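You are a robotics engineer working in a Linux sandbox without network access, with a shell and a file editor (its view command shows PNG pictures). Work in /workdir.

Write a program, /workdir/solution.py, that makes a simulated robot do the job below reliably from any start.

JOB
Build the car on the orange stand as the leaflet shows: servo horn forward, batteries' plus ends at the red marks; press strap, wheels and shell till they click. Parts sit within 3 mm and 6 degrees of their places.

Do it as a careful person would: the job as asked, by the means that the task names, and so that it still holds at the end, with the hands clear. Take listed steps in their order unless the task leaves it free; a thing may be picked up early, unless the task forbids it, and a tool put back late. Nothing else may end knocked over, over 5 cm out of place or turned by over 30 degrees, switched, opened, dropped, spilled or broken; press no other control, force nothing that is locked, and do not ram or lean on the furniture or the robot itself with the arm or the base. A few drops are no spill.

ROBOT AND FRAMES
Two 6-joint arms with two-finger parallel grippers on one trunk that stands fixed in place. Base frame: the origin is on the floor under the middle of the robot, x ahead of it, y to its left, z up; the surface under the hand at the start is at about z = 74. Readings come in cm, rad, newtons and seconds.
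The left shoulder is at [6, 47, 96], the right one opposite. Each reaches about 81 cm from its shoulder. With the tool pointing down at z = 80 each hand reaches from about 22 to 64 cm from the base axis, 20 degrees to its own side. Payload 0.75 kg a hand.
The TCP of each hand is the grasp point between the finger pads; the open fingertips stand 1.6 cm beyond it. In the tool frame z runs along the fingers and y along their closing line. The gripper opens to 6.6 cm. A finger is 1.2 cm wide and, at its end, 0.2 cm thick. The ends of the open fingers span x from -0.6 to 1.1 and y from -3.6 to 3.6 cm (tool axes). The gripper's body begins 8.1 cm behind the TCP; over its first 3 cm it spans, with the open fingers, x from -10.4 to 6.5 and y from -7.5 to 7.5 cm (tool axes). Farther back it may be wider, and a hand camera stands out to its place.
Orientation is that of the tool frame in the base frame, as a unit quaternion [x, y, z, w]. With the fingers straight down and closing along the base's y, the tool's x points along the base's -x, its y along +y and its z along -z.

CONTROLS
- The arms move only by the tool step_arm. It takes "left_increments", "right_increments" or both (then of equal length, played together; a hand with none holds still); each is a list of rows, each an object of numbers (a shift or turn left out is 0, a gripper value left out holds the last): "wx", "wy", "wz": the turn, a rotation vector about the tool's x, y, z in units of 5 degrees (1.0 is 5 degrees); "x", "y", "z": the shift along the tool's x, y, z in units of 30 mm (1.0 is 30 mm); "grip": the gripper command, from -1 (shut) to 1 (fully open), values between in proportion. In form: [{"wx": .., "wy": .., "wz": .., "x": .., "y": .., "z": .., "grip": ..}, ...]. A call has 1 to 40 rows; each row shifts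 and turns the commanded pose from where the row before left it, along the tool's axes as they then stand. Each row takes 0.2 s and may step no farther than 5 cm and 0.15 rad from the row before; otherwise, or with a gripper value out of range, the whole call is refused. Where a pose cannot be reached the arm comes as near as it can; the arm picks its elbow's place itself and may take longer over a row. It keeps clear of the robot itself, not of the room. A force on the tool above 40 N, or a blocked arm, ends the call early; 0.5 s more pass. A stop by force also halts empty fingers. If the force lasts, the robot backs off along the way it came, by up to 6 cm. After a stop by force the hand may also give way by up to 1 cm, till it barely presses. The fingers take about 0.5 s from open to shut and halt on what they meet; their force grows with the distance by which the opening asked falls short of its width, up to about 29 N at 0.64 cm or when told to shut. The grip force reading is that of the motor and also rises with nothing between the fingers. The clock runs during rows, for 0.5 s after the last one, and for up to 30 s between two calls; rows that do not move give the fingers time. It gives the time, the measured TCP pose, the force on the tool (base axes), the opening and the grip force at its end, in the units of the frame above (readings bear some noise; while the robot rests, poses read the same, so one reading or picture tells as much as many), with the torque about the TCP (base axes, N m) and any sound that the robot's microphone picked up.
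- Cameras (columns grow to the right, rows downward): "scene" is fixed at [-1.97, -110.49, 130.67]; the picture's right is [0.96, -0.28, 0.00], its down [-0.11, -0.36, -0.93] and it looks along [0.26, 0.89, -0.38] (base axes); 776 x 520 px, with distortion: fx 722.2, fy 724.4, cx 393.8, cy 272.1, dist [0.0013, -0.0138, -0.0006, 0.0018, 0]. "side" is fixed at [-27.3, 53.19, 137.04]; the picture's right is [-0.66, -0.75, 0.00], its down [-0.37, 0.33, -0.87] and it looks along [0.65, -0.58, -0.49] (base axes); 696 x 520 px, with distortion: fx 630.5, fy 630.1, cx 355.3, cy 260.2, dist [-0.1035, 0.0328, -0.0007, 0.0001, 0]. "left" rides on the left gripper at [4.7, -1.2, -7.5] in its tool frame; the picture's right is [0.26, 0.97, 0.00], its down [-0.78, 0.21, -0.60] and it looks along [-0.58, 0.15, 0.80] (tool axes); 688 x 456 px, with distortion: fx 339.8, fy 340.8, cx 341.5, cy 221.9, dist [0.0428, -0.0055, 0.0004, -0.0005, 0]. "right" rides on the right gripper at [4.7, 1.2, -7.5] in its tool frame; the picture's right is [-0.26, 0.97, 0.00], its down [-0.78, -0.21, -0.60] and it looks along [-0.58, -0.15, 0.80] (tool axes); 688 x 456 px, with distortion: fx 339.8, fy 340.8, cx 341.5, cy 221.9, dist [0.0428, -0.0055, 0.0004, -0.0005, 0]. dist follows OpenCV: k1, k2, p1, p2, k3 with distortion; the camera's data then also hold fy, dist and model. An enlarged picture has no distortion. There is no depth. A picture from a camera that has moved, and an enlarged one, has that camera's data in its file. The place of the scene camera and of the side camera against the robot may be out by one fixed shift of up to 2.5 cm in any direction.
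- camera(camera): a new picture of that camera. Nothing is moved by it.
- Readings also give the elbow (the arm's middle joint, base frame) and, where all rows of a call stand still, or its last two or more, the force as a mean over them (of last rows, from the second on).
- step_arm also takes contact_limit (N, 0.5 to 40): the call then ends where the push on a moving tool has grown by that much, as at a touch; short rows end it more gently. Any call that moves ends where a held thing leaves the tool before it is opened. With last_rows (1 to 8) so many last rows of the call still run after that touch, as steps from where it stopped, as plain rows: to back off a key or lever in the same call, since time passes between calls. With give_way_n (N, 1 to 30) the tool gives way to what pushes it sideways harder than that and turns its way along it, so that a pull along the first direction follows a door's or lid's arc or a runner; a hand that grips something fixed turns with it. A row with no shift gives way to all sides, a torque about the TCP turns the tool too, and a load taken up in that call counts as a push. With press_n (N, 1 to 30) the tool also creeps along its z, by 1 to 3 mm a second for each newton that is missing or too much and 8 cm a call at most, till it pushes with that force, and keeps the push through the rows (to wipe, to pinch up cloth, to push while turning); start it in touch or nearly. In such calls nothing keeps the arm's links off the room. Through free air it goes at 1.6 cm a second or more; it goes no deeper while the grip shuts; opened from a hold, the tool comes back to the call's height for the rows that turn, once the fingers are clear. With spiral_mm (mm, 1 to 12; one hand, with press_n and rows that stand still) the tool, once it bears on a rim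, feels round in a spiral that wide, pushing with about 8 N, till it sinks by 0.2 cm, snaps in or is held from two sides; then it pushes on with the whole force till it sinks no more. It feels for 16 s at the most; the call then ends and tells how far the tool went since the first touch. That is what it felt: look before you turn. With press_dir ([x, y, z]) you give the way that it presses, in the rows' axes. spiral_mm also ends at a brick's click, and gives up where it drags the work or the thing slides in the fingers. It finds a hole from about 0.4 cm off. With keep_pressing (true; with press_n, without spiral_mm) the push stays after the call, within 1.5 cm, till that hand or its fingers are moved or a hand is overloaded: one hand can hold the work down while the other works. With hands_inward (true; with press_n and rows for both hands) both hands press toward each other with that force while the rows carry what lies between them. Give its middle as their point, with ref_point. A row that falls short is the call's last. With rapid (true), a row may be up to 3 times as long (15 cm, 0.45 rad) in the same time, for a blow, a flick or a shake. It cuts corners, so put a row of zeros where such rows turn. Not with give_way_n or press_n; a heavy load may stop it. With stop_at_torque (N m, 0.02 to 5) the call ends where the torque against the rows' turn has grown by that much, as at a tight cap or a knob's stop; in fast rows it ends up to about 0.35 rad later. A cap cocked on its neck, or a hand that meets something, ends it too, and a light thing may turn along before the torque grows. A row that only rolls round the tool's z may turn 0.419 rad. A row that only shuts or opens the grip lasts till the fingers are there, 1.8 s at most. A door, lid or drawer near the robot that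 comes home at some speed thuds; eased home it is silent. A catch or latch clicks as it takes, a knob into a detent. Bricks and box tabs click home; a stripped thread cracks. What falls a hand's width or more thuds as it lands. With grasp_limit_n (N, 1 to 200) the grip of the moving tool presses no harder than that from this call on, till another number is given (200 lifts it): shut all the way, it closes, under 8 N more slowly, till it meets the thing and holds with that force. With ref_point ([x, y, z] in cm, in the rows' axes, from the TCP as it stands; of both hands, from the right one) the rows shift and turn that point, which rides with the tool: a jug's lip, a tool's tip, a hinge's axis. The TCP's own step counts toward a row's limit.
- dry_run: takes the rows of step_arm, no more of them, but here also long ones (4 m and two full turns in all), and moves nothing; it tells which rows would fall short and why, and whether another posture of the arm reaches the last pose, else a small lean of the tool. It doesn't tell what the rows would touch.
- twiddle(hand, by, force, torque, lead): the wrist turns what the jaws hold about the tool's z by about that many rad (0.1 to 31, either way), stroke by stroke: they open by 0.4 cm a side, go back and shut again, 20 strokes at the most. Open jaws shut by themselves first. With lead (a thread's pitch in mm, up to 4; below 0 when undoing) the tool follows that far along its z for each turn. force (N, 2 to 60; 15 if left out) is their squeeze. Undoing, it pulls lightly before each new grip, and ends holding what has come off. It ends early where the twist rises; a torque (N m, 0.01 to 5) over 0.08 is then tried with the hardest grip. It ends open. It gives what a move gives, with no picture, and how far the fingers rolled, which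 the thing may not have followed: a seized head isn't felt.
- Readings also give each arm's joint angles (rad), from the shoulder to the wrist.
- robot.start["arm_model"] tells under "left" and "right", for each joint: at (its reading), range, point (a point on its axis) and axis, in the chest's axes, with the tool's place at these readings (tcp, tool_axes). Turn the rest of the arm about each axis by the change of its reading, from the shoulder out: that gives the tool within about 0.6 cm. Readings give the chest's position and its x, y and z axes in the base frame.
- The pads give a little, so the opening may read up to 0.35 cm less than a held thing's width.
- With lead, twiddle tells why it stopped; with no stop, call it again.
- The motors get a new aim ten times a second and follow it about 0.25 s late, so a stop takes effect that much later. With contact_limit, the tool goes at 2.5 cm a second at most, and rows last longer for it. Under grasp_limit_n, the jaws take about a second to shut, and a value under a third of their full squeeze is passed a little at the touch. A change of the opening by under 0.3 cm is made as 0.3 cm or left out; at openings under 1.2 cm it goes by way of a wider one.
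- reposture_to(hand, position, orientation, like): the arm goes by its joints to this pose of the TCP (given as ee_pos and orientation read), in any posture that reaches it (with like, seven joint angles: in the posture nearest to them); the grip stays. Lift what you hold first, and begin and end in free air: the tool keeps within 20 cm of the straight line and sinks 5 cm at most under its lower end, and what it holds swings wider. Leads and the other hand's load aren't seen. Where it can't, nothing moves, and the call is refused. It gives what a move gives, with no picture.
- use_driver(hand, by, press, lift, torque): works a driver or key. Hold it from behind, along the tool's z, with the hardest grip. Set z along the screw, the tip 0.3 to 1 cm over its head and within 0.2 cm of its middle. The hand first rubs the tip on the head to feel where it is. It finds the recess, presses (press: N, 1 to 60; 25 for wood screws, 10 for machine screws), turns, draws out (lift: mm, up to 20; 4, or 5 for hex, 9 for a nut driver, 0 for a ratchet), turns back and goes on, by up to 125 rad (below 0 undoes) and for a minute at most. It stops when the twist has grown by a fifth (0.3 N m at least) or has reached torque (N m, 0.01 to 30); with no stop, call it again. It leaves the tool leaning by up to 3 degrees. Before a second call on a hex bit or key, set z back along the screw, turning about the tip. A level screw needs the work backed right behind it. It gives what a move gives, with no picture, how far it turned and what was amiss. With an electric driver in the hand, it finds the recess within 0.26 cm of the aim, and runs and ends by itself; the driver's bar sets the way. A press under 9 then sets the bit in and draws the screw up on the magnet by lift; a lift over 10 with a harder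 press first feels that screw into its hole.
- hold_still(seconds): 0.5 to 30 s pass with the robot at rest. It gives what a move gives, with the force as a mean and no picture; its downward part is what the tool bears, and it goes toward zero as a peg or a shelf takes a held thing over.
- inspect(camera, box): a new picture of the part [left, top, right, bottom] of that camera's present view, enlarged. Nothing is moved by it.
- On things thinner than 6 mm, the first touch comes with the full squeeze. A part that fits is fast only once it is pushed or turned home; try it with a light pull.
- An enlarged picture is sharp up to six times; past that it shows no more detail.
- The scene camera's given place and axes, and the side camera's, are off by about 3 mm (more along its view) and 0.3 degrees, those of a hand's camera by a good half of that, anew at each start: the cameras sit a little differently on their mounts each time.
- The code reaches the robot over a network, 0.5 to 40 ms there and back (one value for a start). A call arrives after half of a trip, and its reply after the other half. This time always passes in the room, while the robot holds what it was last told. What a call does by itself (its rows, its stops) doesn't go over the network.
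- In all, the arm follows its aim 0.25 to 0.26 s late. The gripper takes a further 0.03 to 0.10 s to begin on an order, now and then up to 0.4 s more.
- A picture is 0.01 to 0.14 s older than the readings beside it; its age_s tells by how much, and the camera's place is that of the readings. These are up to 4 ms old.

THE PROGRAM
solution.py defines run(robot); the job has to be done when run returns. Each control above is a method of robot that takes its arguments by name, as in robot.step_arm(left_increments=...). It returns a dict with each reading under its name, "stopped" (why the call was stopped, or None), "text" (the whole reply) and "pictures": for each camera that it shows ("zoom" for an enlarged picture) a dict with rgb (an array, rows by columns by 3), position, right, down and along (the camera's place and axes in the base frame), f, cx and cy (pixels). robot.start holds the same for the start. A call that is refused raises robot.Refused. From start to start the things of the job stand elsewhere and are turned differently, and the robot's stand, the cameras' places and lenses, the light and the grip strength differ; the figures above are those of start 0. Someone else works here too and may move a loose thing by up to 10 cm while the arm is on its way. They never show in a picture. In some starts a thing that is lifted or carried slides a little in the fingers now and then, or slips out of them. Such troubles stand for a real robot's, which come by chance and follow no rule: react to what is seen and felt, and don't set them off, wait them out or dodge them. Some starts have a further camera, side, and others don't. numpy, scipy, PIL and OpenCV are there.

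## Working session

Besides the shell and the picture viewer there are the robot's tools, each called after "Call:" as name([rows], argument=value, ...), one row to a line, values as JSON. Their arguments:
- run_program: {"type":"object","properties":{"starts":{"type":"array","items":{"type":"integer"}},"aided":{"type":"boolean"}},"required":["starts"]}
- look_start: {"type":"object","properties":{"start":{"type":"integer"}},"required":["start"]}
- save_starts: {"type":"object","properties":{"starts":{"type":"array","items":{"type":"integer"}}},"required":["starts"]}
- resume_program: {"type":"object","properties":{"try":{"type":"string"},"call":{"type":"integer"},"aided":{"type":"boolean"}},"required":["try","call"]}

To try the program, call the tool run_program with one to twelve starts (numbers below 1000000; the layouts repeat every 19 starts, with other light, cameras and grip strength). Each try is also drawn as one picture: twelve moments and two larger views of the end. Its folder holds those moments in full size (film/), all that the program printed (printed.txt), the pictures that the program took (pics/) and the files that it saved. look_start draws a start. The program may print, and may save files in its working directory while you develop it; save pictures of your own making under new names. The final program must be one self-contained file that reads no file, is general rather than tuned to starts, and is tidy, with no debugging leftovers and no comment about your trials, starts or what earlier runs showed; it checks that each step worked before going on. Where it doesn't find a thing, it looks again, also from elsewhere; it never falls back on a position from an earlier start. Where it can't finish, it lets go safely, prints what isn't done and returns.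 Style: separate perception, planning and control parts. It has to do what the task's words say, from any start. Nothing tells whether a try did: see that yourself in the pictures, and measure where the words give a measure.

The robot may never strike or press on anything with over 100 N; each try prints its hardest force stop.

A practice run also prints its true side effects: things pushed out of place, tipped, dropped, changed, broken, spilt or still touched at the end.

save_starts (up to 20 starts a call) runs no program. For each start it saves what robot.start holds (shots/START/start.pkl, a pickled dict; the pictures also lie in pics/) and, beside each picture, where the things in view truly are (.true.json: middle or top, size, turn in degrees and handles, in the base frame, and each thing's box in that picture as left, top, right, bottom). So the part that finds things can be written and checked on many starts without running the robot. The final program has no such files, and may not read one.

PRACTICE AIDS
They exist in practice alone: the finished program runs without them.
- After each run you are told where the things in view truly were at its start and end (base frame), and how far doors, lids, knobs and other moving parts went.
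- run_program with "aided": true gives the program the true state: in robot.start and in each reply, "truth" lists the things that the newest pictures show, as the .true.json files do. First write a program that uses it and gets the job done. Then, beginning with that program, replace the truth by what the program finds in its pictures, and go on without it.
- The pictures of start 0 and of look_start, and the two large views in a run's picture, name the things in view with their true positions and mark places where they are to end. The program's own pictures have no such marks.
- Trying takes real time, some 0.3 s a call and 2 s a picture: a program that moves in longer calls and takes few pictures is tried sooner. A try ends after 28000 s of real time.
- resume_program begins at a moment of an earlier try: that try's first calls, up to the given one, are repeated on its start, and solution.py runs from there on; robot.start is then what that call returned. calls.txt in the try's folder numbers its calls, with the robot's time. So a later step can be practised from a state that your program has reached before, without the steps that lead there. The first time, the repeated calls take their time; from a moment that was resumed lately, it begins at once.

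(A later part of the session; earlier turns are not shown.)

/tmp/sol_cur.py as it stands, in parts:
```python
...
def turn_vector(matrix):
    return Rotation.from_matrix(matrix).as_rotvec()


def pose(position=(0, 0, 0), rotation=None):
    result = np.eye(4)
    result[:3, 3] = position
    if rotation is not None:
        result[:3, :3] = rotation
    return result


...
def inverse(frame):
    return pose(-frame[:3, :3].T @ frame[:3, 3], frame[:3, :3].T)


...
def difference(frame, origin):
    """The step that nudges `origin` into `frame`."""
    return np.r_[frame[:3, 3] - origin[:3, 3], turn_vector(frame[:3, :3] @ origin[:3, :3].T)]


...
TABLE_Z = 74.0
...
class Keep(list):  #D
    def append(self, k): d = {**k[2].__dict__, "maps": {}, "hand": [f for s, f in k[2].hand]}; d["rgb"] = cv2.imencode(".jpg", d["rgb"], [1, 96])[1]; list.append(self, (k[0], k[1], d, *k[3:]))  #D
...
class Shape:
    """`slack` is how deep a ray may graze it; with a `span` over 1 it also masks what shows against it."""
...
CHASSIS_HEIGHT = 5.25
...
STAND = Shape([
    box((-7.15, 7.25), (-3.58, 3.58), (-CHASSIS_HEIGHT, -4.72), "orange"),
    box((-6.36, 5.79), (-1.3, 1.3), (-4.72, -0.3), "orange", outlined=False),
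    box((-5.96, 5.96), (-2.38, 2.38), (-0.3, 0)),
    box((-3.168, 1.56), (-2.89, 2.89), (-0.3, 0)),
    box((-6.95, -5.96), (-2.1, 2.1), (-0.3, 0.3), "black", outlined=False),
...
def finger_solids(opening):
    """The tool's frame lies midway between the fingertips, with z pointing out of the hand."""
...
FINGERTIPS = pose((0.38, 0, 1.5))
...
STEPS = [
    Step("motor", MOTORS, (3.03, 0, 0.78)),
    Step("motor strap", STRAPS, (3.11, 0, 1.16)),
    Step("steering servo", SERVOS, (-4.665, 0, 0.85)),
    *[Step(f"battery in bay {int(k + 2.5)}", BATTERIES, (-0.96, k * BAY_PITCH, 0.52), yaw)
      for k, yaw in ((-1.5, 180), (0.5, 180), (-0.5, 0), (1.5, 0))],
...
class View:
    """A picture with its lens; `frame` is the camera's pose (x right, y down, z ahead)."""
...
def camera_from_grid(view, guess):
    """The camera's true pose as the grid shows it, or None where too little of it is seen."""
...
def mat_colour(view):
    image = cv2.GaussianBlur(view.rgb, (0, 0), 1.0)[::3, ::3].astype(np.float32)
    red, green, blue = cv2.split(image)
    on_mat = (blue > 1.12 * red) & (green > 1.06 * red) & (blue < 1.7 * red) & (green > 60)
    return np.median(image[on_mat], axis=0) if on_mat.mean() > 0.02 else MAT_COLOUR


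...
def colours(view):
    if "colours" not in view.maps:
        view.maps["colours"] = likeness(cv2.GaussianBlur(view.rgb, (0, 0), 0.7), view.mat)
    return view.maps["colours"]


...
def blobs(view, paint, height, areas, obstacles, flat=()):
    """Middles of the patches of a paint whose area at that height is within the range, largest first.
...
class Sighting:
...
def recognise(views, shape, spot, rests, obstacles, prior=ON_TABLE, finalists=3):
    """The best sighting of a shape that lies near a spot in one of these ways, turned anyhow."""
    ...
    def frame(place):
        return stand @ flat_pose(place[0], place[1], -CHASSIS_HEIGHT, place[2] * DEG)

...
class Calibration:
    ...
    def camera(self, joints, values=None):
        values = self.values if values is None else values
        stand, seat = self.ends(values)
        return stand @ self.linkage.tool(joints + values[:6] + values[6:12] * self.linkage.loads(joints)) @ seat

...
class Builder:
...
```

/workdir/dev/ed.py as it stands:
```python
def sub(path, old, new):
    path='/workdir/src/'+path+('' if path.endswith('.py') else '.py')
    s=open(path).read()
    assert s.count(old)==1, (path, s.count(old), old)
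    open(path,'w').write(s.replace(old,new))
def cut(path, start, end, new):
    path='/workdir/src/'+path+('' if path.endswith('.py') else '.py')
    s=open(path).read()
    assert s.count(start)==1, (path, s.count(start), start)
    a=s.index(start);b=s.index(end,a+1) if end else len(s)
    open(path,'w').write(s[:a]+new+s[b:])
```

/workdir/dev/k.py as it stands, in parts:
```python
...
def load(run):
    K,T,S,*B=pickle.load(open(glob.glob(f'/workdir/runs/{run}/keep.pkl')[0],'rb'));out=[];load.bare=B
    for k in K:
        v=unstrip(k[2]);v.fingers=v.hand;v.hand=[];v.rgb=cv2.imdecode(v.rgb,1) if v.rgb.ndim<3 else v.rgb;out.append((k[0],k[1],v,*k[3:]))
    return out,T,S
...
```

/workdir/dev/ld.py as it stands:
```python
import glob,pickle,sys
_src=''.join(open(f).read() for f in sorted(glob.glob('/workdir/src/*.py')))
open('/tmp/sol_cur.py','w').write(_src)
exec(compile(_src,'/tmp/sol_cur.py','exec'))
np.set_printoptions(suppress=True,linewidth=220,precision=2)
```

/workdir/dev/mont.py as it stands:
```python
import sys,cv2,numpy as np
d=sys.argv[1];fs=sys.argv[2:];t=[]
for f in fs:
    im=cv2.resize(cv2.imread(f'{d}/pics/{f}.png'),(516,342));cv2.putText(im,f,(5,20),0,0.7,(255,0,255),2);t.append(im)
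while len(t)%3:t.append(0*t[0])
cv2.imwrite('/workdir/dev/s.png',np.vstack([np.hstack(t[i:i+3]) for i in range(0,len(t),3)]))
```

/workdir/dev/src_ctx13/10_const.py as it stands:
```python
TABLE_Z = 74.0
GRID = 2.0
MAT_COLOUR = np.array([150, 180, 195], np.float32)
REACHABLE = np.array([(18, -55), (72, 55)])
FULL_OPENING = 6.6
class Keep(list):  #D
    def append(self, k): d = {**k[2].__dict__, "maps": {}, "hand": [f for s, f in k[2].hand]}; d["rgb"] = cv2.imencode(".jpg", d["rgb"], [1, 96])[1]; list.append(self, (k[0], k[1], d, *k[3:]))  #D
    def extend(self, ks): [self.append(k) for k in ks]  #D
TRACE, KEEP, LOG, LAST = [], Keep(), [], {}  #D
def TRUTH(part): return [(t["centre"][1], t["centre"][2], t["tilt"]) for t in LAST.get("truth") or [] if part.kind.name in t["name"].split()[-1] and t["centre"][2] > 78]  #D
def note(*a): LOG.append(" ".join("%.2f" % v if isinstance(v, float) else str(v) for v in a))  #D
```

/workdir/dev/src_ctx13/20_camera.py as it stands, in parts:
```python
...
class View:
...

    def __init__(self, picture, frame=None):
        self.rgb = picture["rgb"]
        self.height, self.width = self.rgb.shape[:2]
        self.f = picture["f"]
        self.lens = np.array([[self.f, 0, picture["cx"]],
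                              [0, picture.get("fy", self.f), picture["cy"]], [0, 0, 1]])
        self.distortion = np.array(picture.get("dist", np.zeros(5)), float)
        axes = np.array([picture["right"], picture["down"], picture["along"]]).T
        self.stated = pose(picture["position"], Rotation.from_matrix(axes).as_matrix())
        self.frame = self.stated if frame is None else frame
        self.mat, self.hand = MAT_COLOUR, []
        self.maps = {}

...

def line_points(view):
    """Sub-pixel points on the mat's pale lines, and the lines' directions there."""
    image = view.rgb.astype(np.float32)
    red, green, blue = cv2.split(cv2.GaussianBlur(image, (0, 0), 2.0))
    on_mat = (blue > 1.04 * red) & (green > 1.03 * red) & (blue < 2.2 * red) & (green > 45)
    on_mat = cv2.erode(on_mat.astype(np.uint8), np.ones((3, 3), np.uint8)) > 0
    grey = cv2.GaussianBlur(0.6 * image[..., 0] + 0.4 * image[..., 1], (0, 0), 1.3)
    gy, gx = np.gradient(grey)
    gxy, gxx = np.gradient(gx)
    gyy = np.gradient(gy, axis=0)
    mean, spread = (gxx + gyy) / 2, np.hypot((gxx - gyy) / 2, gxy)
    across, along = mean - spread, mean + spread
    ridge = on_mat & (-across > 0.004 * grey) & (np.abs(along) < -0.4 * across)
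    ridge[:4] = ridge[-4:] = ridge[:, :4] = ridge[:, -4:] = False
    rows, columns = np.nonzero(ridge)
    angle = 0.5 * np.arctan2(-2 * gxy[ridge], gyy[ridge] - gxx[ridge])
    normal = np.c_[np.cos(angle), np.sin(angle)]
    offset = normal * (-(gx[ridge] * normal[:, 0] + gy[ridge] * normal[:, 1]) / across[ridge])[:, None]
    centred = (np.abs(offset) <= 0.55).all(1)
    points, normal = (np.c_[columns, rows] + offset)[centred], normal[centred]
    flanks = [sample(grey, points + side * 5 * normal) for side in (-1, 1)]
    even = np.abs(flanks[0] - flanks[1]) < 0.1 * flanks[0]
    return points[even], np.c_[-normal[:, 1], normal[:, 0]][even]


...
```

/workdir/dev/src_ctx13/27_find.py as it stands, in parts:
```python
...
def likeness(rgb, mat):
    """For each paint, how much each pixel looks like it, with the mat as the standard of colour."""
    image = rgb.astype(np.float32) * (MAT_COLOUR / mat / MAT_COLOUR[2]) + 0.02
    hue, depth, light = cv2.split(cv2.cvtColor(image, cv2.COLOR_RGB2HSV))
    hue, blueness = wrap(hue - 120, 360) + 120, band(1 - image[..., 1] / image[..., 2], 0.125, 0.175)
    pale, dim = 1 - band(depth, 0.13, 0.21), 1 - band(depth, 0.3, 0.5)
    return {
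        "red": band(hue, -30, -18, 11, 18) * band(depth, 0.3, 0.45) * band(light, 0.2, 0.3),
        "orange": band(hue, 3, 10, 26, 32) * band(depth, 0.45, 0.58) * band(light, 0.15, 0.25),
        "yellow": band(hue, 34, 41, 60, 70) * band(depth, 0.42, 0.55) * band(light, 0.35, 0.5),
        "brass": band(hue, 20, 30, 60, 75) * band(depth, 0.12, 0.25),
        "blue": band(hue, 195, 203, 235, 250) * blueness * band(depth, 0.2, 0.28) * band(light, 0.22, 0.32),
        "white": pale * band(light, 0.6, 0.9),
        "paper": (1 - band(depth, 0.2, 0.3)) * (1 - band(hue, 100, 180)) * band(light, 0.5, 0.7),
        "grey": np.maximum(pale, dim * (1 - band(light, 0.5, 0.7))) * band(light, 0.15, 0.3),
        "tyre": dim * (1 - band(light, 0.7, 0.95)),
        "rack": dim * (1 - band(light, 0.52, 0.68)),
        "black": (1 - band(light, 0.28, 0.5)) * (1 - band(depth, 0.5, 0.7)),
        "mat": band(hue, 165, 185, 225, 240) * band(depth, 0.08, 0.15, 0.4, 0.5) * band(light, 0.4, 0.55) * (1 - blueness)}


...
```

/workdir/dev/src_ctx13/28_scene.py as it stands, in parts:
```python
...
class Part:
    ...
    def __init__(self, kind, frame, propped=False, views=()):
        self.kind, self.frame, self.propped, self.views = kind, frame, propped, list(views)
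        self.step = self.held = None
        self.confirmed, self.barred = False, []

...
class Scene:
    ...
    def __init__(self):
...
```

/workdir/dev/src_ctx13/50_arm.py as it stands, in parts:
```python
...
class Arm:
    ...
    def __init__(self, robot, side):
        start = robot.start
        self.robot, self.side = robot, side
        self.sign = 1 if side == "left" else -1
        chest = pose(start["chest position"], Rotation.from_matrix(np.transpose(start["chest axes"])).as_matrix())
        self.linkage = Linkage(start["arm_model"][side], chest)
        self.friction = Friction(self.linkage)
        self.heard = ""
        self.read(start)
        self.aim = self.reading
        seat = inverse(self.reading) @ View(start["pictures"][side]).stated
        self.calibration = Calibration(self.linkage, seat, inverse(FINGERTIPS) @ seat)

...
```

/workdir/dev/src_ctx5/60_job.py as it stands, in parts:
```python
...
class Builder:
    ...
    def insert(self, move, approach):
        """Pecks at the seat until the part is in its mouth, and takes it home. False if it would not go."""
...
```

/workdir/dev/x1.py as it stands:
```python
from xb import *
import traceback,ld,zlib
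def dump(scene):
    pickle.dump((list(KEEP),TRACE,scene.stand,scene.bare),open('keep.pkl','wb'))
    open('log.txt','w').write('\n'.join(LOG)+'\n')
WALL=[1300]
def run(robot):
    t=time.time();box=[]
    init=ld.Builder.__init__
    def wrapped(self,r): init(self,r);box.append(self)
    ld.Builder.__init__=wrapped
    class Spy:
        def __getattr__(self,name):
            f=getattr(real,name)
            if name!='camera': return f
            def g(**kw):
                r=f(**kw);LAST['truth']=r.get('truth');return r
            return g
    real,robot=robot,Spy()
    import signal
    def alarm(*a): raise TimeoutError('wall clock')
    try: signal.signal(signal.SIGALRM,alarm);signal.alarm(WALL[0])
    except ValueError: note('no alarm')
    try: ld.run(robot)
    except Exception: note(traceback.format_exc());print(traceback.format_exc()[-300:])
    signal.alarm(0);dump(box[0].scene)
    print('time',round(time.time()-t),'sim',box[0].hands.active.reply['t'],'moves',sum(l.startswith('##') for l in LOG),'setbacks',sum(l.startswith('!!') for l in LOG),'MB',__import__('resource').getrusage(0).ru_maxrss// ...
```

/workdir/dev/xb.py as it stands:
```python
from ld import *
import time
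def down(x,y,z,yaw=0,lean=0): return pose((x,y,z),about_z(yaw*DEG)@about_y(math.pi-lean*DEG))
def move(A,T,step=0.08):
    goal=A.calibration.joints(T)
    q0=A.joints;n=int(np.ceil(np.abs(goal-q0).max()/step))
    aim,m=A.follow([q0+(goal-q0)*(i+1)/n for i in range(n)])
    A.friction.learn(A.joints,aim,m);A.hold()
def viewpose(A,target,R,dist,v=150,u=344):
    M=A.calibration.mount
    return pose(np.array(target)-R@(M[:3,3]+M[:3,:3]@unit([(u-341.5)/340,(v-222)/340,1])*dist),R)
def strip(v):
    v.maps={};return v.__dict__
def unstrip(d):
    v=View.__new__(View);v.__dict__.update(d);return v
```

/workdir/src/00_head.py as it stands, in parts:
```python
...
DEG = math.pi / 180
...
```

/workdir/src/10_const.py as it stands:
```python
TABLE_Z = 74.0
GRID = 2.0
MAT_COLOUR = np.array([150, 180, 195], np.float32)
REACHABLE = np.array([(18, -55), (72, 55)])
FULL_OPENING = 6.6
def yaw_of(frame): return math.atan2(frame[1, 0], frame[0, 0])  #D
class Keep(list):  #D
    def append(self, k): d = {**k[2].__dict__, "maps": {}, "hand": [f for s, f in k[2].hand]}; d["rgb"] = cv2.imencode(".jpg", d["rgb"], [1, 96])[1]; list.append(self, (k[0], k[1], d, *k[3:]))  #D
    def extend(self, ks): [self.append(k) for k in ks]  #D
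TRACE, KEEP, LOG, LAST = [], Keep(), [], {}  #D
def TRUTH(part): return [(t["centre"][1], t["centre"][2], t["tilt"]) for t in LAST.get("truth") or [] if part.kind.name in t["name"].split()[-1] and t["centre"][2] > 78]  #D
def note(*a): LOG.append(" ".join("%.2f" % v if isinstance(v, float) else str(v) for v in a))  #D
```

```bash
cd /workdir/dev; cat > lv.py <<'E'
from ld import *
import json
def loadview(path):
    j=json.load(open(path+'.json'));j['rgb']=cv2.imread(path+'.png')[...,::-1].copy()
    return View(j)
def wide(path,opening=6.59):
    v=loadview(path);s=camera_from_grid(v,v.frame)
    if s is not None: v.frame=s
    v.mat=mat_colour(v)
    side=1 if 'left' in path else -1
    right=np.array([0.26*side,0.97,0]);dn=np.array([-0.78,0.21*side,-0.6]);al=np.array([-0.58,0.15*side,0.8])
    seat=pose((4.7,-1.2*side,-7.5),Rotation.from_matrix(np.c_[right,dn,al]).as_matrix())
    mount=inverse(FINGERTIPS)@seat
    v.hand=[(Shape(finger_solids(opening),-0.08),v.frame@inverse(mount))]
    v.gridded=s is not None
    return v
E
cat > e2.py <<'E'
from lv import *
for f in '021_right 028_left 031_left 035_left 038_left 042_left'.split():
    v=wide('/workdir/runs/059_start207/pics/'+f)
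    sp=blobs(v,'orange',TABLE_Z+.5,(3,200),[])
    print(f,v.gridded,v.mat,np.round(sp,1).tolist())
    if sp:
        spot=np.mean([o for o in sp if np.linalg.norm(o-sp[0])<12],axis=0)
        r=recognise([v],STAND,np.r_[spot[:2],TABLE_Z],[pose(CHASSIS_HEIGHT*Z)],[],finalists=4)
        print('  ',spot,r.frame[:3,3],np.degrees(turn_vector(r.frame[:3,:3])),r.edges,r.colours,r.visible)
v=wide('/workdir/runs/059_start207/pics/035_left');c=colours(v)
cv2.imwrite('s.png',np.vstack([np.hstack([255*c[p] for p in ps]) for ps in (('orange','red'),('grey','mat'))]))
E
./r e2.py
```

```text
021_right True [128. 149. 154.] [[39.6, -1.9, 74.5]]
   [39.62 -1.93 74.5 ] [39.17  0.98 79.25] [ 0.02 -0.01  0.01] 0.8595858865386662 0.6990204935781527 0.6261061946902655
028_left False [150. 180. 195.] [[33.7, 0.9, 74.5], [44.0, 3.2, 74.5]]
   [38.86  2.05 74.5 ] [32.07  6.38 79.25] [-0.03 -0.   -5.57] 0.2505780050973722 0.7344434618116259 0.7891832229580574
031_left False [150. 180. 195.] [[35.2, 1.8, 74.5]]
   [35.24  1.84 74.5 ] [35.54 11.3  79.25] [ 0.    0.   14.99] 0.1861841489407193 0.7435123077673291 0.8521836506159015
035_left False [150. 180. 195.] [[33.2, 0.0, 74.5]]
   [33.25  0.   74.5 ] [26.63 -2.95 79.25] [  0.     0.   149.69] 0.09890445373993027 0.7768582040689532 0.6847172081829122
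038_left False [150. 180. 195.] [[35.6, 1.4, 74.5]]
   [35.59  1.36 74.5 ] [27.39  7.84 79.25] [  0.    -0.   -80.94] 0.29049895059088265 0.7316046054847921 0.5867469879518072
042_left False [150. 180. 195.] [][ WARN:0@2.575] global loadsave.cpp:1063 imwrite_ Unsupported depth image for selected encoder is fallbacked to CV_8U.
```

View /workdir/dev/s.png

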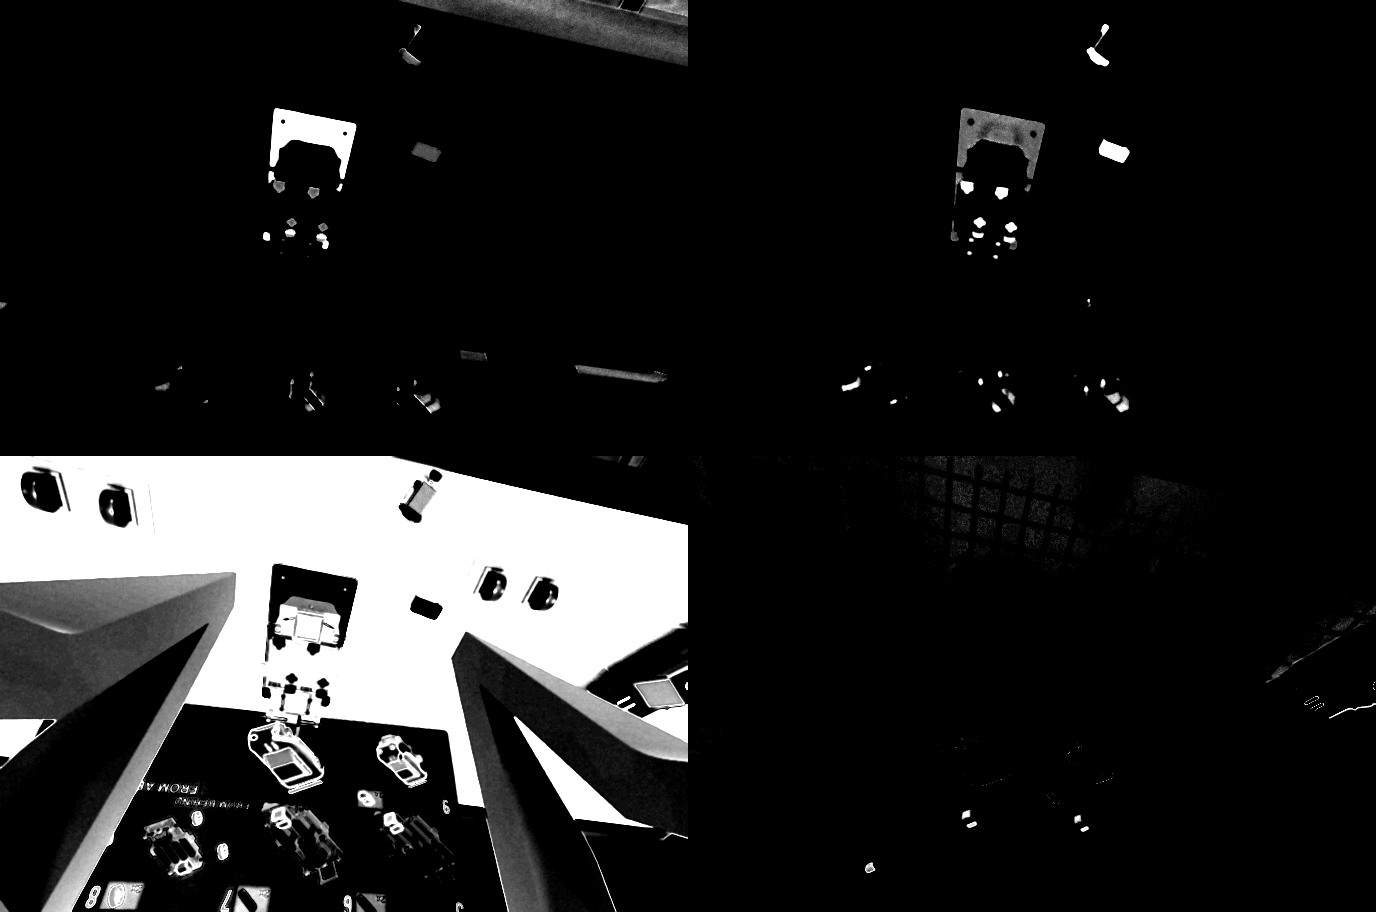

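```bash
cd /workdir/dev; cat > e2.py <<'E'
from lv import *
import os
seen={}
for d in sorted(glob.glob('/workdir/runs/*_start*'))+sorted(glob.glob('/workdir/shots/*')):
    n=d.split('start')[-1].split('/')[-1]
    for s in('left','right'):
        f=d+f'/pics/000_{s}'
        if os.path.exists(f+'.png') and (n,s) not in seen: seen[n,s]=f
rows=[]
for (n,s),f in seen.items():
    v=loadview(f);im=cv2.GaussianBlur(v.rgb,(0,0),1.0).astype(float)
    m=np.median(im[:130,100:-100].reshape(-1,3),0)
    rows.append((m[2]/m[0],m[1]/m[0],m[1],n,s))
rows.sort();print(len(rows))
for r in rows[:16]+rows[-6:]: print('%.3f %.3f %d %s %s'%r)
a=np.array([r[:3] for r in rows]);print(np.percentile(a,[0,1,5,25,50,75,95,99,100],axis=0))
for f in '021_right 028_left 031_left 037_left 045_left 049_left 055_right 058_right 062_right 072_left 082_right 088_right 094_right'.split():
    v=wide('/workdir/runs/058_start204/pics/'+f);print(f,v.gridded,v.mat,v.frame[:3,3]-v.stated[:3,3])
E
./r e2.py; cd ..; python dev/mont.py runs/058_start204 055_right 056_zoom 058_right 062_right 063_zoom 072_left 073_zoom 082_right 083_zoom 088_right 089_zoom 095_zoom
```

```text
192
0.584 0.792 118 154 right
0.599 0.788 108 191 right
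0.626 0.837 103 96 left
0.659 1.012 169 96 right
0.679 1.030 138 166 left
0.690 1.052 163 1 left
0.691 0.873 96 204 right
0.692 1.062 138 12 left
0.710 0.871 108 153 right
0.717 1.048 152 14 left
0.724 1.090 146 191 left
0.741 1.075 158 134 left
0.752 1.048 131 127 right
0.787 0.921 82 172 right
0.821 1.142 153 127 left
0.824 1.076 141 202 left
1.422 1.273 163 137 right
1.422 1.248 136 176 left
1.424 1.222 176 126 right
1.433 1.252 159 160 left
1.445 1.273 140 102 right
1.488 1.273 154 183 right
[[  0.58   0.79  82.  ]
 [  0.62   0.83  99.64]
 [  0.72   1.05 123.1 ]
 [  1.18   1.13 146.75]
 [  1.27   1.18 162.  ]
 [  1.33   1.21 176.  ]
 [  1.4    1.25 199.  ]
 [  1.43   1.28 213.18]
 [  1.49   1.29 216.  ]]
021_right True [140. 175. 192.] [ 0.66 -0.24  0.05]
028_left True [153. 178. 192.] [ 0.51 -0.11 -0.09]
031_left True [143. 167. 180.] [ 0.48 -0.02 -0.28]
037_left True [139. 163. 176.] [ 0.56 -0.18  0.04]
045_left True [126. 149. 160.] [ 0.52 -0.02 -0.32]
049_left True [144. 168. 181.] [ 0.45 -0.21  0.02]
055_right True [129. 161. 177.] [ 0.53 -0.02 -0.07]
058_right True [151. 188. 206.] [ 0.73 -0.09  0.13]
062_right False [141. 175. 191.] [0. 0. 0.]
072_left True [138. 162. 176.] [-0.2  -0.26 -0.18]
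082_right False [150. 186. 204.] [0. 0. 0.]
088_right True [142. 177. 194.] [0.36 0.07 0.03]
094_right False [147. 183. 200.] [0. 0. 0.]
```

View /workdir/dev/s.png

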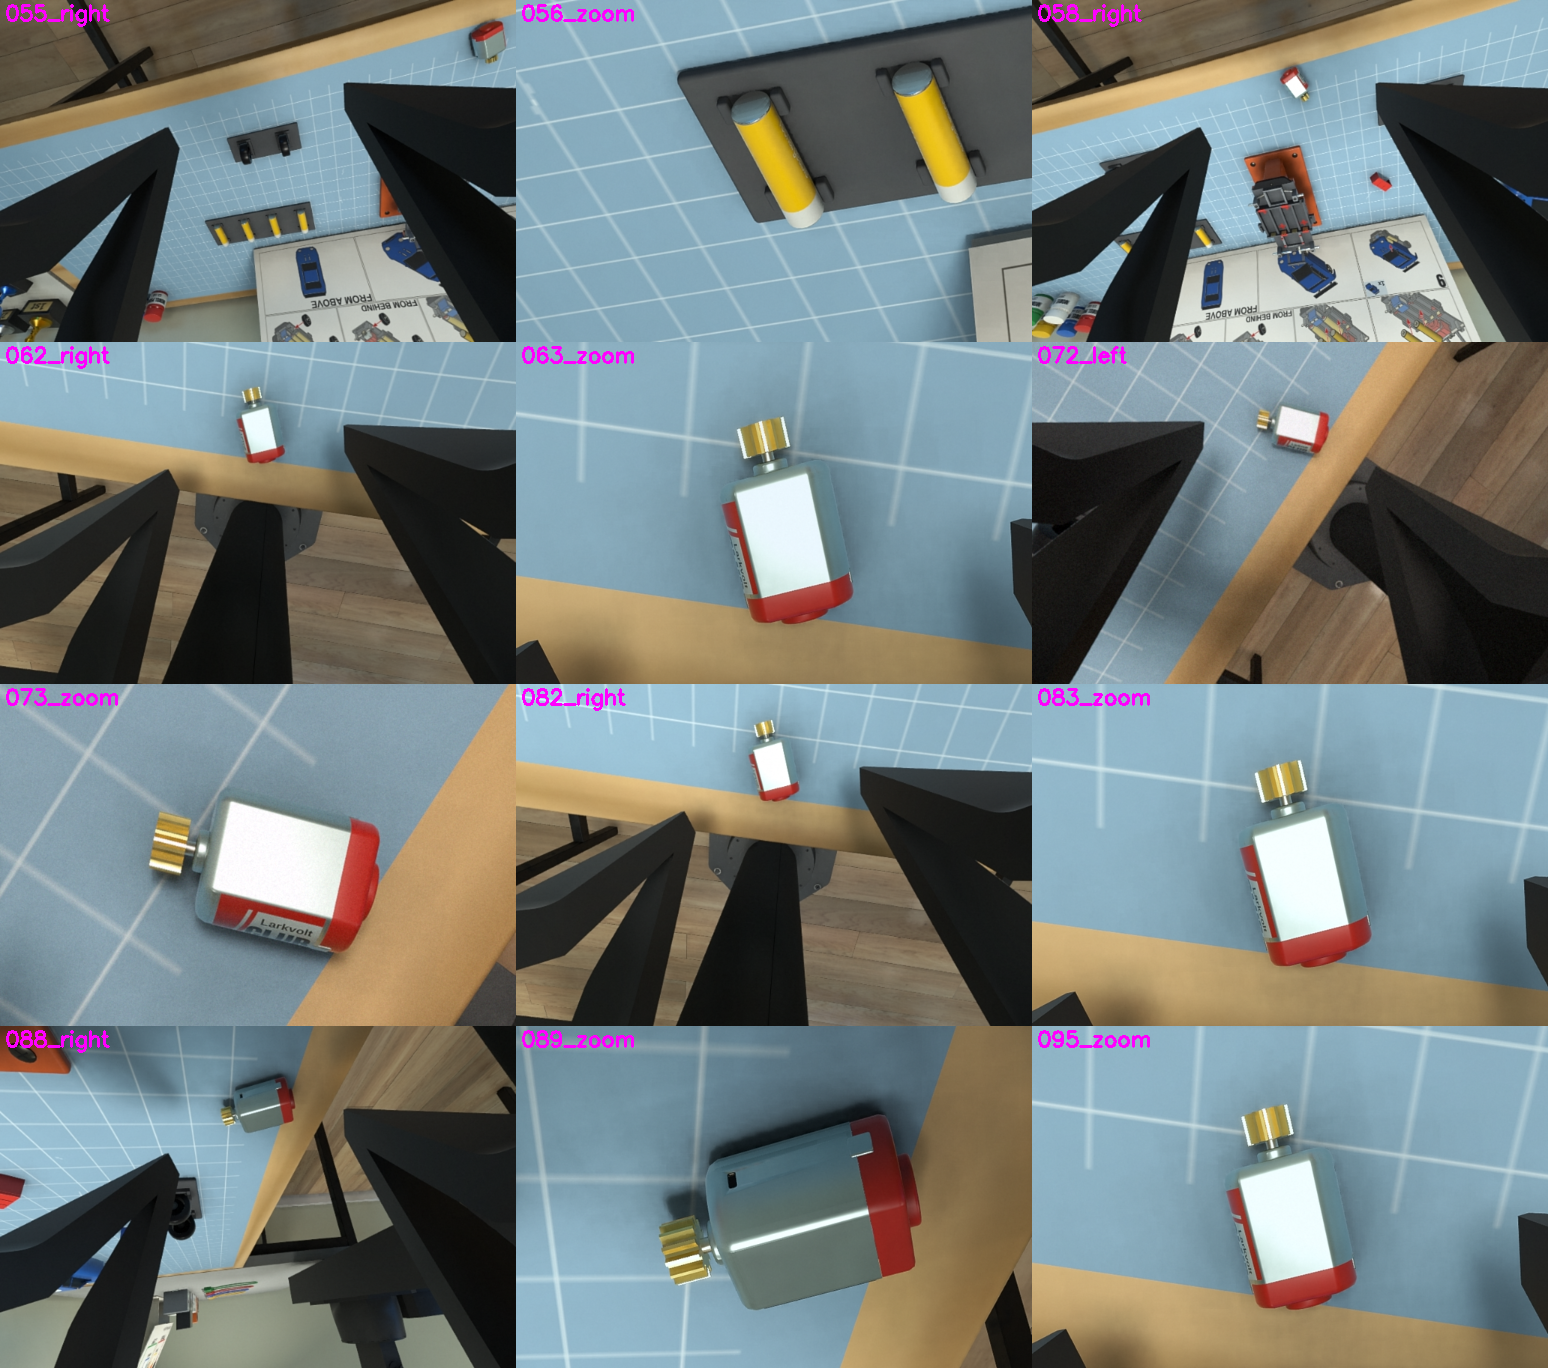

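```bash
cd /workdir/dev; cat > e2.py <<'E'
from lv import *
import os
seen={}
for d in sorted(glob.glob('/workdir/runs/*_start*'))+sorted(glob.glob('/workdir/shots/*')):
    n=d.split('start')[-1].split('/')[-1]
    for s in('left','right'):
        f=d+f'/pics/000_{s}'
        if os.path.exists(f+'.png') and (n,s) not in seen: seen[n,s]=f
def cast(rgb):
    pixels=cv2.GaussianBlur(rgb,(0,0),1.0)[::3,::3].reshape(-1,3).astype(np.float32)+1
    pixels=pixels[(pixels[:,1]>60)&(pixels[:,2]<1.3*pixels[:,1])]
    blueness=pixels[:,2]/pixels[:,0]
    top=np.percentile(blueness,95)
    sel=np.abs(blueness/top-0.96)<0.06
    return np.median(pixels[sel],axis=0),sel.sum()/(152*230)
rows=[]
for (n,s),f in seen.items():
    v=loadview(f);m,share=cast(v.rgb);old=mat_colour(v)
    rows.append((m[2]/m[0],m[1]/m[0],m[1],share,old[2]/old[0],old[1]/old[0],n,s))
rows.sort();print(len(rows))
F='%.3f %.3f %d share %.2f old %.3f %.3f %s %s'
for r in rows[:16]+rows[-6:]: print(F%r)
a=np.array([r[:6] for r in rows]);print(np.percentile(a,[0,1,5,25,50,75,95,99,100],axis=0))
for r in sorted(rows,key=lambda r:-abs(r[0]-r[4]))[:8]: print(F%r)
low=sorted(rows,key=lambda r:r[3])[:6]
for r in low: print(F%r)
cv2.imwrite('s.png',np.vstack([np.hstack([cv2.resize(cv2.imread(seen[r[6],r[7]]+'.png'),(430,285)) for r in rr]) for rr in (low[:3],low[3:],rows[:3],rows[-3:])]))
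E
./r e2.py
```

```text
192
1.048 1.068 157 share 0.30 old 1.300 1.200 207 left
1.120 1.144 143 share 0.29 old 1.142 1.167 157 left
1.159 1.152 152 share 0.26 old 1.160 1.145 202 left
1.163 1.137 220 share 0.22 old 1.167 1.141 154 right
1.163 1.153 226 share 0.29 old 1.165 1.155 116 right
1.165 1.144 159 share 0.28 old 1.159 1.138 17 left
1.167 1.123 155 share 0.31 old 1.169 1.125 164 right
1.167 1.147 179 share 0.27 old 1.161 1.148 1 left
1.172 1.152 174 share 0.29 old 1.181 1.154 202 right
1.179 1.164 163 share 0.30 old 1.188 1.167 175 left
1.184 1.136 167 share 0.28 old 1.185 1.130 117 left
1.184 1.163 164 share 0.33 old 1.187 1.165 120 left
1.190 1.136 209 share 0.31 old 1.198 1.143 203 left
1.191 1.172 184 share 0.31 old 1.200 1.181 199 right
1.192 1.192 236 share 0.31 old 1.194 1.194 116 left
1.196 1.145 158 share 0.28 old 1.199 1.147 7 left
1.459 1.286 171 share 0.22 old 1.446 1.285 127 right
1.465 1.275 181 share 0.32 old 1.471 1.275 160 left
1.467 1.342 161 share 0.27 old 1.466 1.339 194 right
1.479 1.281 187 share 0.30 old 1.455 1.255 126 right
1.485 1.306 175 share 0.28 old 1.477 1.303 137 right
1.508 1.277 166 share 0.32 old 1.516 1.281 183 right
[[  1.05   1.07 132.     0.13   1.14   1.12]
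 [  1.16   1.13 135.82   0.2    1.16   1.14]
 [  1.18   1.15 144.     0.23   1.19   1.15]
 [  1.26   1.19 163.     0.27   1.26   1.19]
 [  1.31   1.21 177.     0.3    1.31   1.22]
 [  1.37   1.24 188.     0.32   1.37   1.24]
 [  1.43   1.29 208.     0.34   1.43   1.28]
 [  1.48   1.31 226.     0.35   1.47   1.3 ]
 [  1.51   1.34 236.     0.36   1.52   1.34]]
1.048 1.068 157 share 0.30 old 1.300 1.200 207 left
1.432 1.239 218 share 0.25 old 1.400 1.228 183 left
1.479 1.281 187 share 0.30 old 1.455 1.255 126 right
1.120 1.144 143 share 0.29 old 1.142 1.167 157 left
1.407 1.239 140 share 0.33 old 1.423 1.243 176 left
1.414 1.286 171 share 0.35 old 1.427 1.290 144 left
1.323 1.226 152 share 0.28 old 1.336 1.230 171 left
1.459 1.286 171 share 0.22 old 1.446 1.285 127 right
1.345 1.236 183 share 0.13 old 1.347 1.238 11 left
1.256 1.198 206 share 0.18 old 1.251 1.199 96 left
1.368 1.243 179 share 0.20 old 1.359 1.246 204 right
1.423 1.308 136 share 0.20 old 1.417 1.301 130 right
1.351 1.221 188 share 0.22 old 1.353 1.216 14 left
1.163 1.137 220 share 0.22 old 1.167 1.141 154 right
```

View /workdir/dev/s.png

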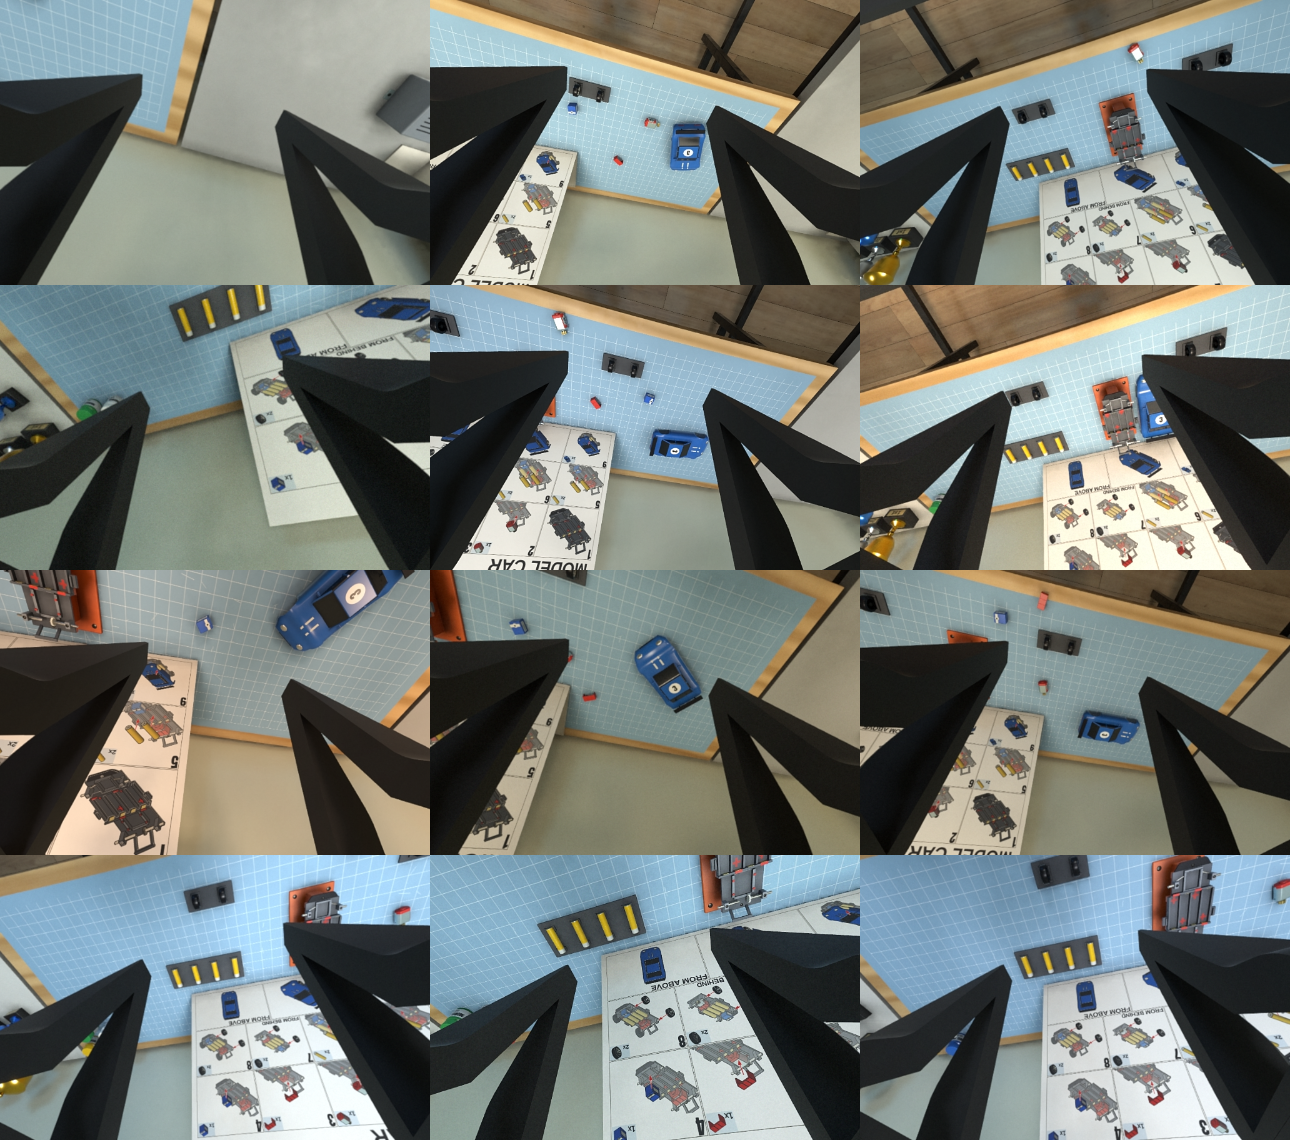

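```bash
cd /workdir/dev; cp ../solution.py sol_058.py; cp -r ../src src_ctx14; grep -n "View(" ../src/*.py; grep -n "\.rgb" ../src/*.py; grep -n "#D" ../src/60_job.py | head -50; grep -n "def look" -A22 ../src/50_arm.py
```

```text
../src/50_arm.py:65:        seat = inverse(self.reading) @ View(start["pictures"][side]).stated
../src/50_arm.py:166:        views = [View(self.robot.camera(camera=self.side)["pictures"][self.side], self.calibration.camera(joints))]
../src/50_arm.py:178:        view = View(self.robot.inspect(camera=self.side, box=wide.box_round(points))["pictures"]["zoom"], wide.frame)
../src/20_camera.py:9:        self.rgb = picture["rgb"]
../src/20_camera.py:10:        self.height, self.width = self.rgb.shape[:2]
../src/20_camera.py:65:    image = view.rgb.astype(np.float32)
../src/25_fit.py:8:        red, green, blue = cv2.split(cv2.GaussianBlur(view.rgb.astype(np.float32), (0, 0), 0.8))
../src/27_find.py:6:    image = cv2.GaussianBlur(view.rgb, (0, 0), 1.0)[::3, ::3].astype(np.float32)
../src/27_find.py:40:        view.maps["colours"] = likeness(cv2.GaussianBlur(view.rgb, (0, 0), 0.7), view.mat)
../src/27_find.py:90:        smooth = cv2.GaussianBlur(view.rgb, (0, 0), max(0.5, 0.4 / self.scale))
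88:        note("leaflet", (inverse(scene.stand) @ scene.fixtures[-1][1])[:2, 3], yaw_of(scene.fixtures[-1][1]) / DEG)  #D
104:        note("fingers", arm.side, difference(mount, arm.calibration.mount)[:3], score)  #D
128:            note("stand", arm.side, seen)  #D
179:            note(" search", [kind.name for kind in kinds if scene.missing(kind)], spot[:2], arm.side, wide is not None)  #D
182:                KEEP.append(("search", "motor", wide, pose(spot)))  #D
223:        KEEP.append(("hold", part.kind.name, zoom, seen.frame, tool @ part.held))  #D
224:        change = difference(inverse(tool) @ seen.frame, part.held); note("  hold", change[:3], change[3:] / DEG, seen.edges, seen.colours, seen.visible)  #D
245:        for k, part in enumerate(parts): KEEP.extend(("seat", part.kind.name, zooms[k], sightings[part].frame) for _, zooms in looks)  #D
283:                note("!!", type(trouble).__name__, trouble, "call", len(TRACE))  #D
297:            note("##", step.title, move.arm.side, move.step is not None, "from", move.source[:3, 3], "to", move.target[:3, 3], "cost", move.cost, "call", len(TRACE))  #D
351:            note("  grasp", arm.opening, grip.width, "from", opening, approach.error @ tool[:3, :3])  #D
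398:            note("  room", hand_room(approach.goal, move.grip.width, self.scene.obstacles(part)), strain(arm, approach.goal))  #D
416:            note("    stop", stop)  #D
428:            note("    peck", approach.error, approach.misses[-2:])  #D
430:            note("    push", approach.error, arm.reply[arm.side + "_force"], arm.heard)  #D
434:                    note("    press", force, approach.error, arm.reply[arm.side + "_force"], arm.heard)  #D
444:        note("    pull", approach.error)  #D
460:                    note("    heel", force, approach.error @ axes)  #D
463:            note("    laid", along, across, above)  #D
478:            note("  seated", other.step.title, (inverse(scene.stand) @ seen.frame)[:3, 3] - other.step.seat[:3, 3], kind.misfit(seen.frame, other.frame), seen.edges, seen.colours, seen.visible, TRUTH(other))  #D
510:    return builder  #D
163:    def look(self, *spots):
164-        """The hand camera's picture, then an enlarged one of each set of world points."""
165-        joints = self.joints
166-        views = [View(self.robot.camera(camera=self.side)["pictures"][self.side], self.calibration.camera(joints))]
167-        seen = camera_from_grid(views[0], views[0].frame)
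168-        if seen is not None:
169-            expected = self.calibration.expected(joints, seen)
170-            seen[:2, 3] = expected + wrap(seen[:2, 3] - expected, GRID)
171-            self.calibration.learn(joints, seen)
172-            views[0].frame = seen
173-        views[0].mat = mat_colour(views[0])
174-        views[0].hand = [(Shape(finger_solids(self.opening), -0.08), views[0].frame @ inverse(self.calibration.mount))]
175-        return views + [self.zoom(views[0], points) for points in spots]
176-
177-    def zoom(self, wide, points):
178-        view = View(self.robot.inspect(camera=self.side, box=wide.box_round(points))["pictures"]["zoom"], wide.frame)
179-        view.mat, view.hand = wide.mat, wide.hand
180-        return view
181-
182-
183-class Approach:
184-    """Strokes towards a tool pose from the side `back`. Each allows for how far the free ones before it missed."""
185-
```

```bash
cd /workdir/dev; cat > e.py <<'E'
from ed import *
sub('20_camera','''    def __init__(self, picture, frame=None):
        self.rgb = picture["rgb"]
''','''    def __init__(self, picture, frame=None, balance=1):
        self.rgb = picture["rgb"] * np.float32(balance)
''')
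sub('20_camera','''def line_points(view):
    """Sub-pixel points on the mat's pale lines, and the lines' directions there."""
    image = view.rgb.astype(np.float32)
    red, green, blue = cv2.split(cv2.GaussianBlur(image, (0, 0), 2.0))
''','''def white_balance(picture):
    """Gains for red, green and blue that give the mat its standard hue. It is the bluest pale thing that fills much of a picture."""
    pixels = cv2.GaussianBlur(picture["rgb"], (0, 0), 1.0)[::3, ::3].reshape(-1, 3) + 1.0
    pixels = pixels[(pixels[:, 1] > 0.6 * pixels[:, 1].mean()) & (pixels[:, 2] < 1.3 * pixels[:, 1])]
    blueness = pixels[:, 2] / pixels[:, 0]
    gains = MAT_COLOUR / np.median(pixels[np.abs(blueness / np.percentile(blueness, 96) - 0.96) < 0.06], axis=0)
    return gains / gains[1]


def line_points(view):
    """Sub-pixel points on the mat's pale lines, and the lines' directions there."""
    red, green, blue = cv2.split(cv2.GaussianBlur(view.rgb, (0, 0), 2.0))
''')
sub('20_camera','0.6 * image[..., 0] + 0.4 * image[..., 1]','0.6 * view.rgb[..., 0] + 0.4 * view.rgb[..., 1]')
sub('25_fit','view.rgb.astype(np.float32)','view.rgb')
sub('27_find','[::3, ::3].astype(np.float32)','[::3, ::3]')
sub('27_find','rgb.astype(np.float32) * (MAT','rgb * (MAT')
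sub('50_arm','''        joints = self.joints
        views = [View(self.robot.camera(camera=self.side)["pictures"][self.side], self.calibration.camera(joints))]
''','''        joints, picture = self.joints, self.robot.camera(camera=self.side)["pictures"][self.side]
        if not self.calibration.sightings:
            self.balance = white_balance(picture)
        views = [View(picture, self.calibration.camera(joints), self.balance)]
''')
sub('50_arm','''["pictures"]["zoom"], wide.frame)''','''["pictures"]["zoom"], wide.frame, self.balance)''')
sub('50_arm','''        self.heard = ""
''','''        self.heard, self.balance = "", np.ones(3)
''')
sub('60_job','''yaw_of(scene.fixtures[-1][1]) / DEG''','''turn_vector(scene.fixtures[-1][1][:3, :3])[2] / DEG''')
E
./r e.py; grep -n "yaw_of" ../src/*.py; grep -n "def note" -B3 -A25 ../src/00_head.py ../src/10_const.py | head -80; grep -n "#D" ../src/28_scene.py ../src/50_arm.py ../src/10_const.py ../src/00_head.py
```

```text
../src/10_const.py:6:def yaw_of(frame): return math.atan2(frame[1, 0], frame[0, 0])  #D
../src/27_find.py:136:    def __str__(self): return "%s yaw %d up %.2f  %.2f %.2f %.2f" % (self.frame[:3, 3], yaw_of(self.frame) / DEG, self.frame[2, 2], self.edges, self.colours, self.visible)  #D
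../src/28_scene.py:204:        note("  stand", difference(frame, self.stand)[:3], yaw_of(frame) / DEG, score, np.array([fit[2] for fit in fits]))  #D
../src/10_const.py-9-    def extend(self, ks): [self.append(k) for k in ks]  #D
../src/10_const.py-10-TRACE, KEEP, LOG, LAST = [], Keep(), [], {}  #D
../src/10_const.py-11-def TRUTH(part): return [(t["centre"][1], t["centre"][2], t["tilt"]) for t in LAST.get("truth") or [] if part.kind.name in t["name"].split()[-1] and t["centre"][2] > 78]  #D
../src/10_const.py:12:def note(*a): LOG.append(" ".join("%.2f" % v if isinstance(v, float) else str(v) for v in a))  #D
../src/10_const.py-13-
../src/10_const.py-14-
../src/28_scene.py:53:            note("   spokes", float(np.percentile(light[:3], 75) - np.median(light[3:])), eye[1], np.count_nonzero(clear))  #D
../src/28_scene.py:190:                note("   rack", areas, seen)  #D
../src/28_scene.py:204:        note("  stand", difference(frame, self.stand)[:3], yaw_of(frame) / DEG, score, np.array([fit[2] for fit in fits]))  #D
../src/28_scene.py:245:        note("   see", kind.name, seen)  #D
../src/28_scene.py:246:        KEEP.append(("identify", kind.name, view, seen.frame, spot))  #D
../src/28_scene.py:260:        note("   askew", kind.name, seen, LAST.get("truth") and [(t["centre"], t["tilt"], t["yaw"]) for t in LAST["truth"] if kind.name in t["name"].split()[-1]])  #D
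../src/28_scene.py:261:        KEEP.extend(("askew", kind.name, view, pose(spot) if seen is None else seen.frame, spot, [(p.kind.name, p.frame) for p in self.parts], self.stand, self.racks) for view in views)  #D
../src/28_scene.py:265:            note("   askew flat", flat, seen is flat)  #D
../src/50_arm.py:99:            TRACE.append((self.side, rows[first:first + 40], {}, {k: v for k, v in self.reply.items() if k not in ("pictures", "truth")}, self.aim, self.tool))  #D
../src/50_arm.py:227:        note("    settle", self.error @ self.goal[:3, :3])  #D
../src/10_const.py:6:def yaw_of(frame): return math.atan2(frame[1, 0], frame[0, 0])  #D
../src/10_const.py:7:class Keep(list):  #D
../src/10_const.py:8:    def append(self, k): d = {**k[2].__dict__, "maps": {}, "hand": [f for s, f in k[2].hand]}; d["rgb"] = cv2.imencode(".jpg", d["rgb"], [1, 96])[1]; list.append(self, (k[0], k[1], d, *k[3:]))  #D
../src/10_const.py:9:    def extend(self, ks): [self.append(k) for k in ks]  #D
../src/10_const.py:10:TRACE, KEEP, LOG, LAST = [], Keep(), [], {}  #D
../src/10_const.py:11:def TRUTH(part): return [(t["centre"][1], t["centre"][2], t["tilt"]) for t in LAST.get("truth") or [] if part.kind.name in t["name"].split()[-1] and t["centre"][2] > 78]  #D
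../src/10_const.py:12:def note(*a): LOG.append(" ".join("%.2f" % v if isinstance(v, float) else str(v) for v in a))  #D
```

```bash
cd /workdir/dev; cat > e.py <<'E'
from ed import *
sub('10_const','cv2.imencode(".jpg", d["rgb"], [1, 96])','cv2.imencode(".jpg", np.clip(d["rgb"], 0, 255).astype(np.uint8), [1, 96])')
E
./r e.py
cat > x9.py <<'E'
import x1,ld
from x1 import *
N=[1]
adv=ld.Builder.advance
def advance(self,step):
    if ld.STEPS.index(step)>=N[0]: raise TimeoutError('enough')
    adv(self,step)
ld.Builder.advance=advance
run=x1.run
E
cat > ../solution.py <<'E'
import sys; sys.path.insert(0,'/workdir/dev')
from x9 import run
E
cat > e2.py <<'E'
from lv import *
import os
seen={}
for d in sorted(glob.glob('/workdir/runs/*_start*'))+sorted(glob.glob('/workdir/shots/*')):
    n=d.split('start')[-1].split('/')[-1]
    for s in('left','right'):
        f=d+f'/pics/000_{s}'
        if os.path.exists(f+'.png') and (n,s) not in seen: seen[n,s]=f
rows=[]
for k,f in seen.items():
    j=json.load(open(f+'.json'));j['rgb']=cv2.imread(f+'.png')[...,::-1].copy()
    b=white_balance(j);v=View(j,None,b);m=mat_colour(v);g=camera_from_grid(v,v.frame);g0=camera_from_grid(View(j),v.frame)
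    rows.append((m[2]/m[0],m[1]/m[0],g is not None,g0 is not None,0 if g is None or g0 is None else np.abs(difference(g,g0)[:3]).max()))
    if g is None: print(k,g0 is None)
a=np.array(rows,float);print(np.percentile(a,[0,1,50,99,100],axis=0),a.sum(0),v.rgb.dtype)
E
./r e2.py
```

```text
('14', 'left') True
('14', 'right') True
('7', 'right') True
('96', 'left') True
('97', 'left') True
('103', 'right') True
('106', 'right') True
('126', 'left') True
('127', 'right') False
('130', 'right') True
('8', 'right') True
('135', 'left') True
('144', 'right') True
('137', 'left') True
('154', 'left') True
('163', 'right') True
('166', 'right') True
('180', 'right') True
('182', 'right') True
('198', 'right') True
('201', 'right') True
('11', 'left') True
[[1.28 1.19 0.   0.   0.  ]
 [1.29 1.19 0.   0.   0.  ]
 [1.3  1.2  1.   1.   0.  ]
 [1.31 1.21 1.   1.   0.01]
 [1.31 1.21 1.   1.   0.04]] [249.97 230.67 170.   170.     0.21] float32
```

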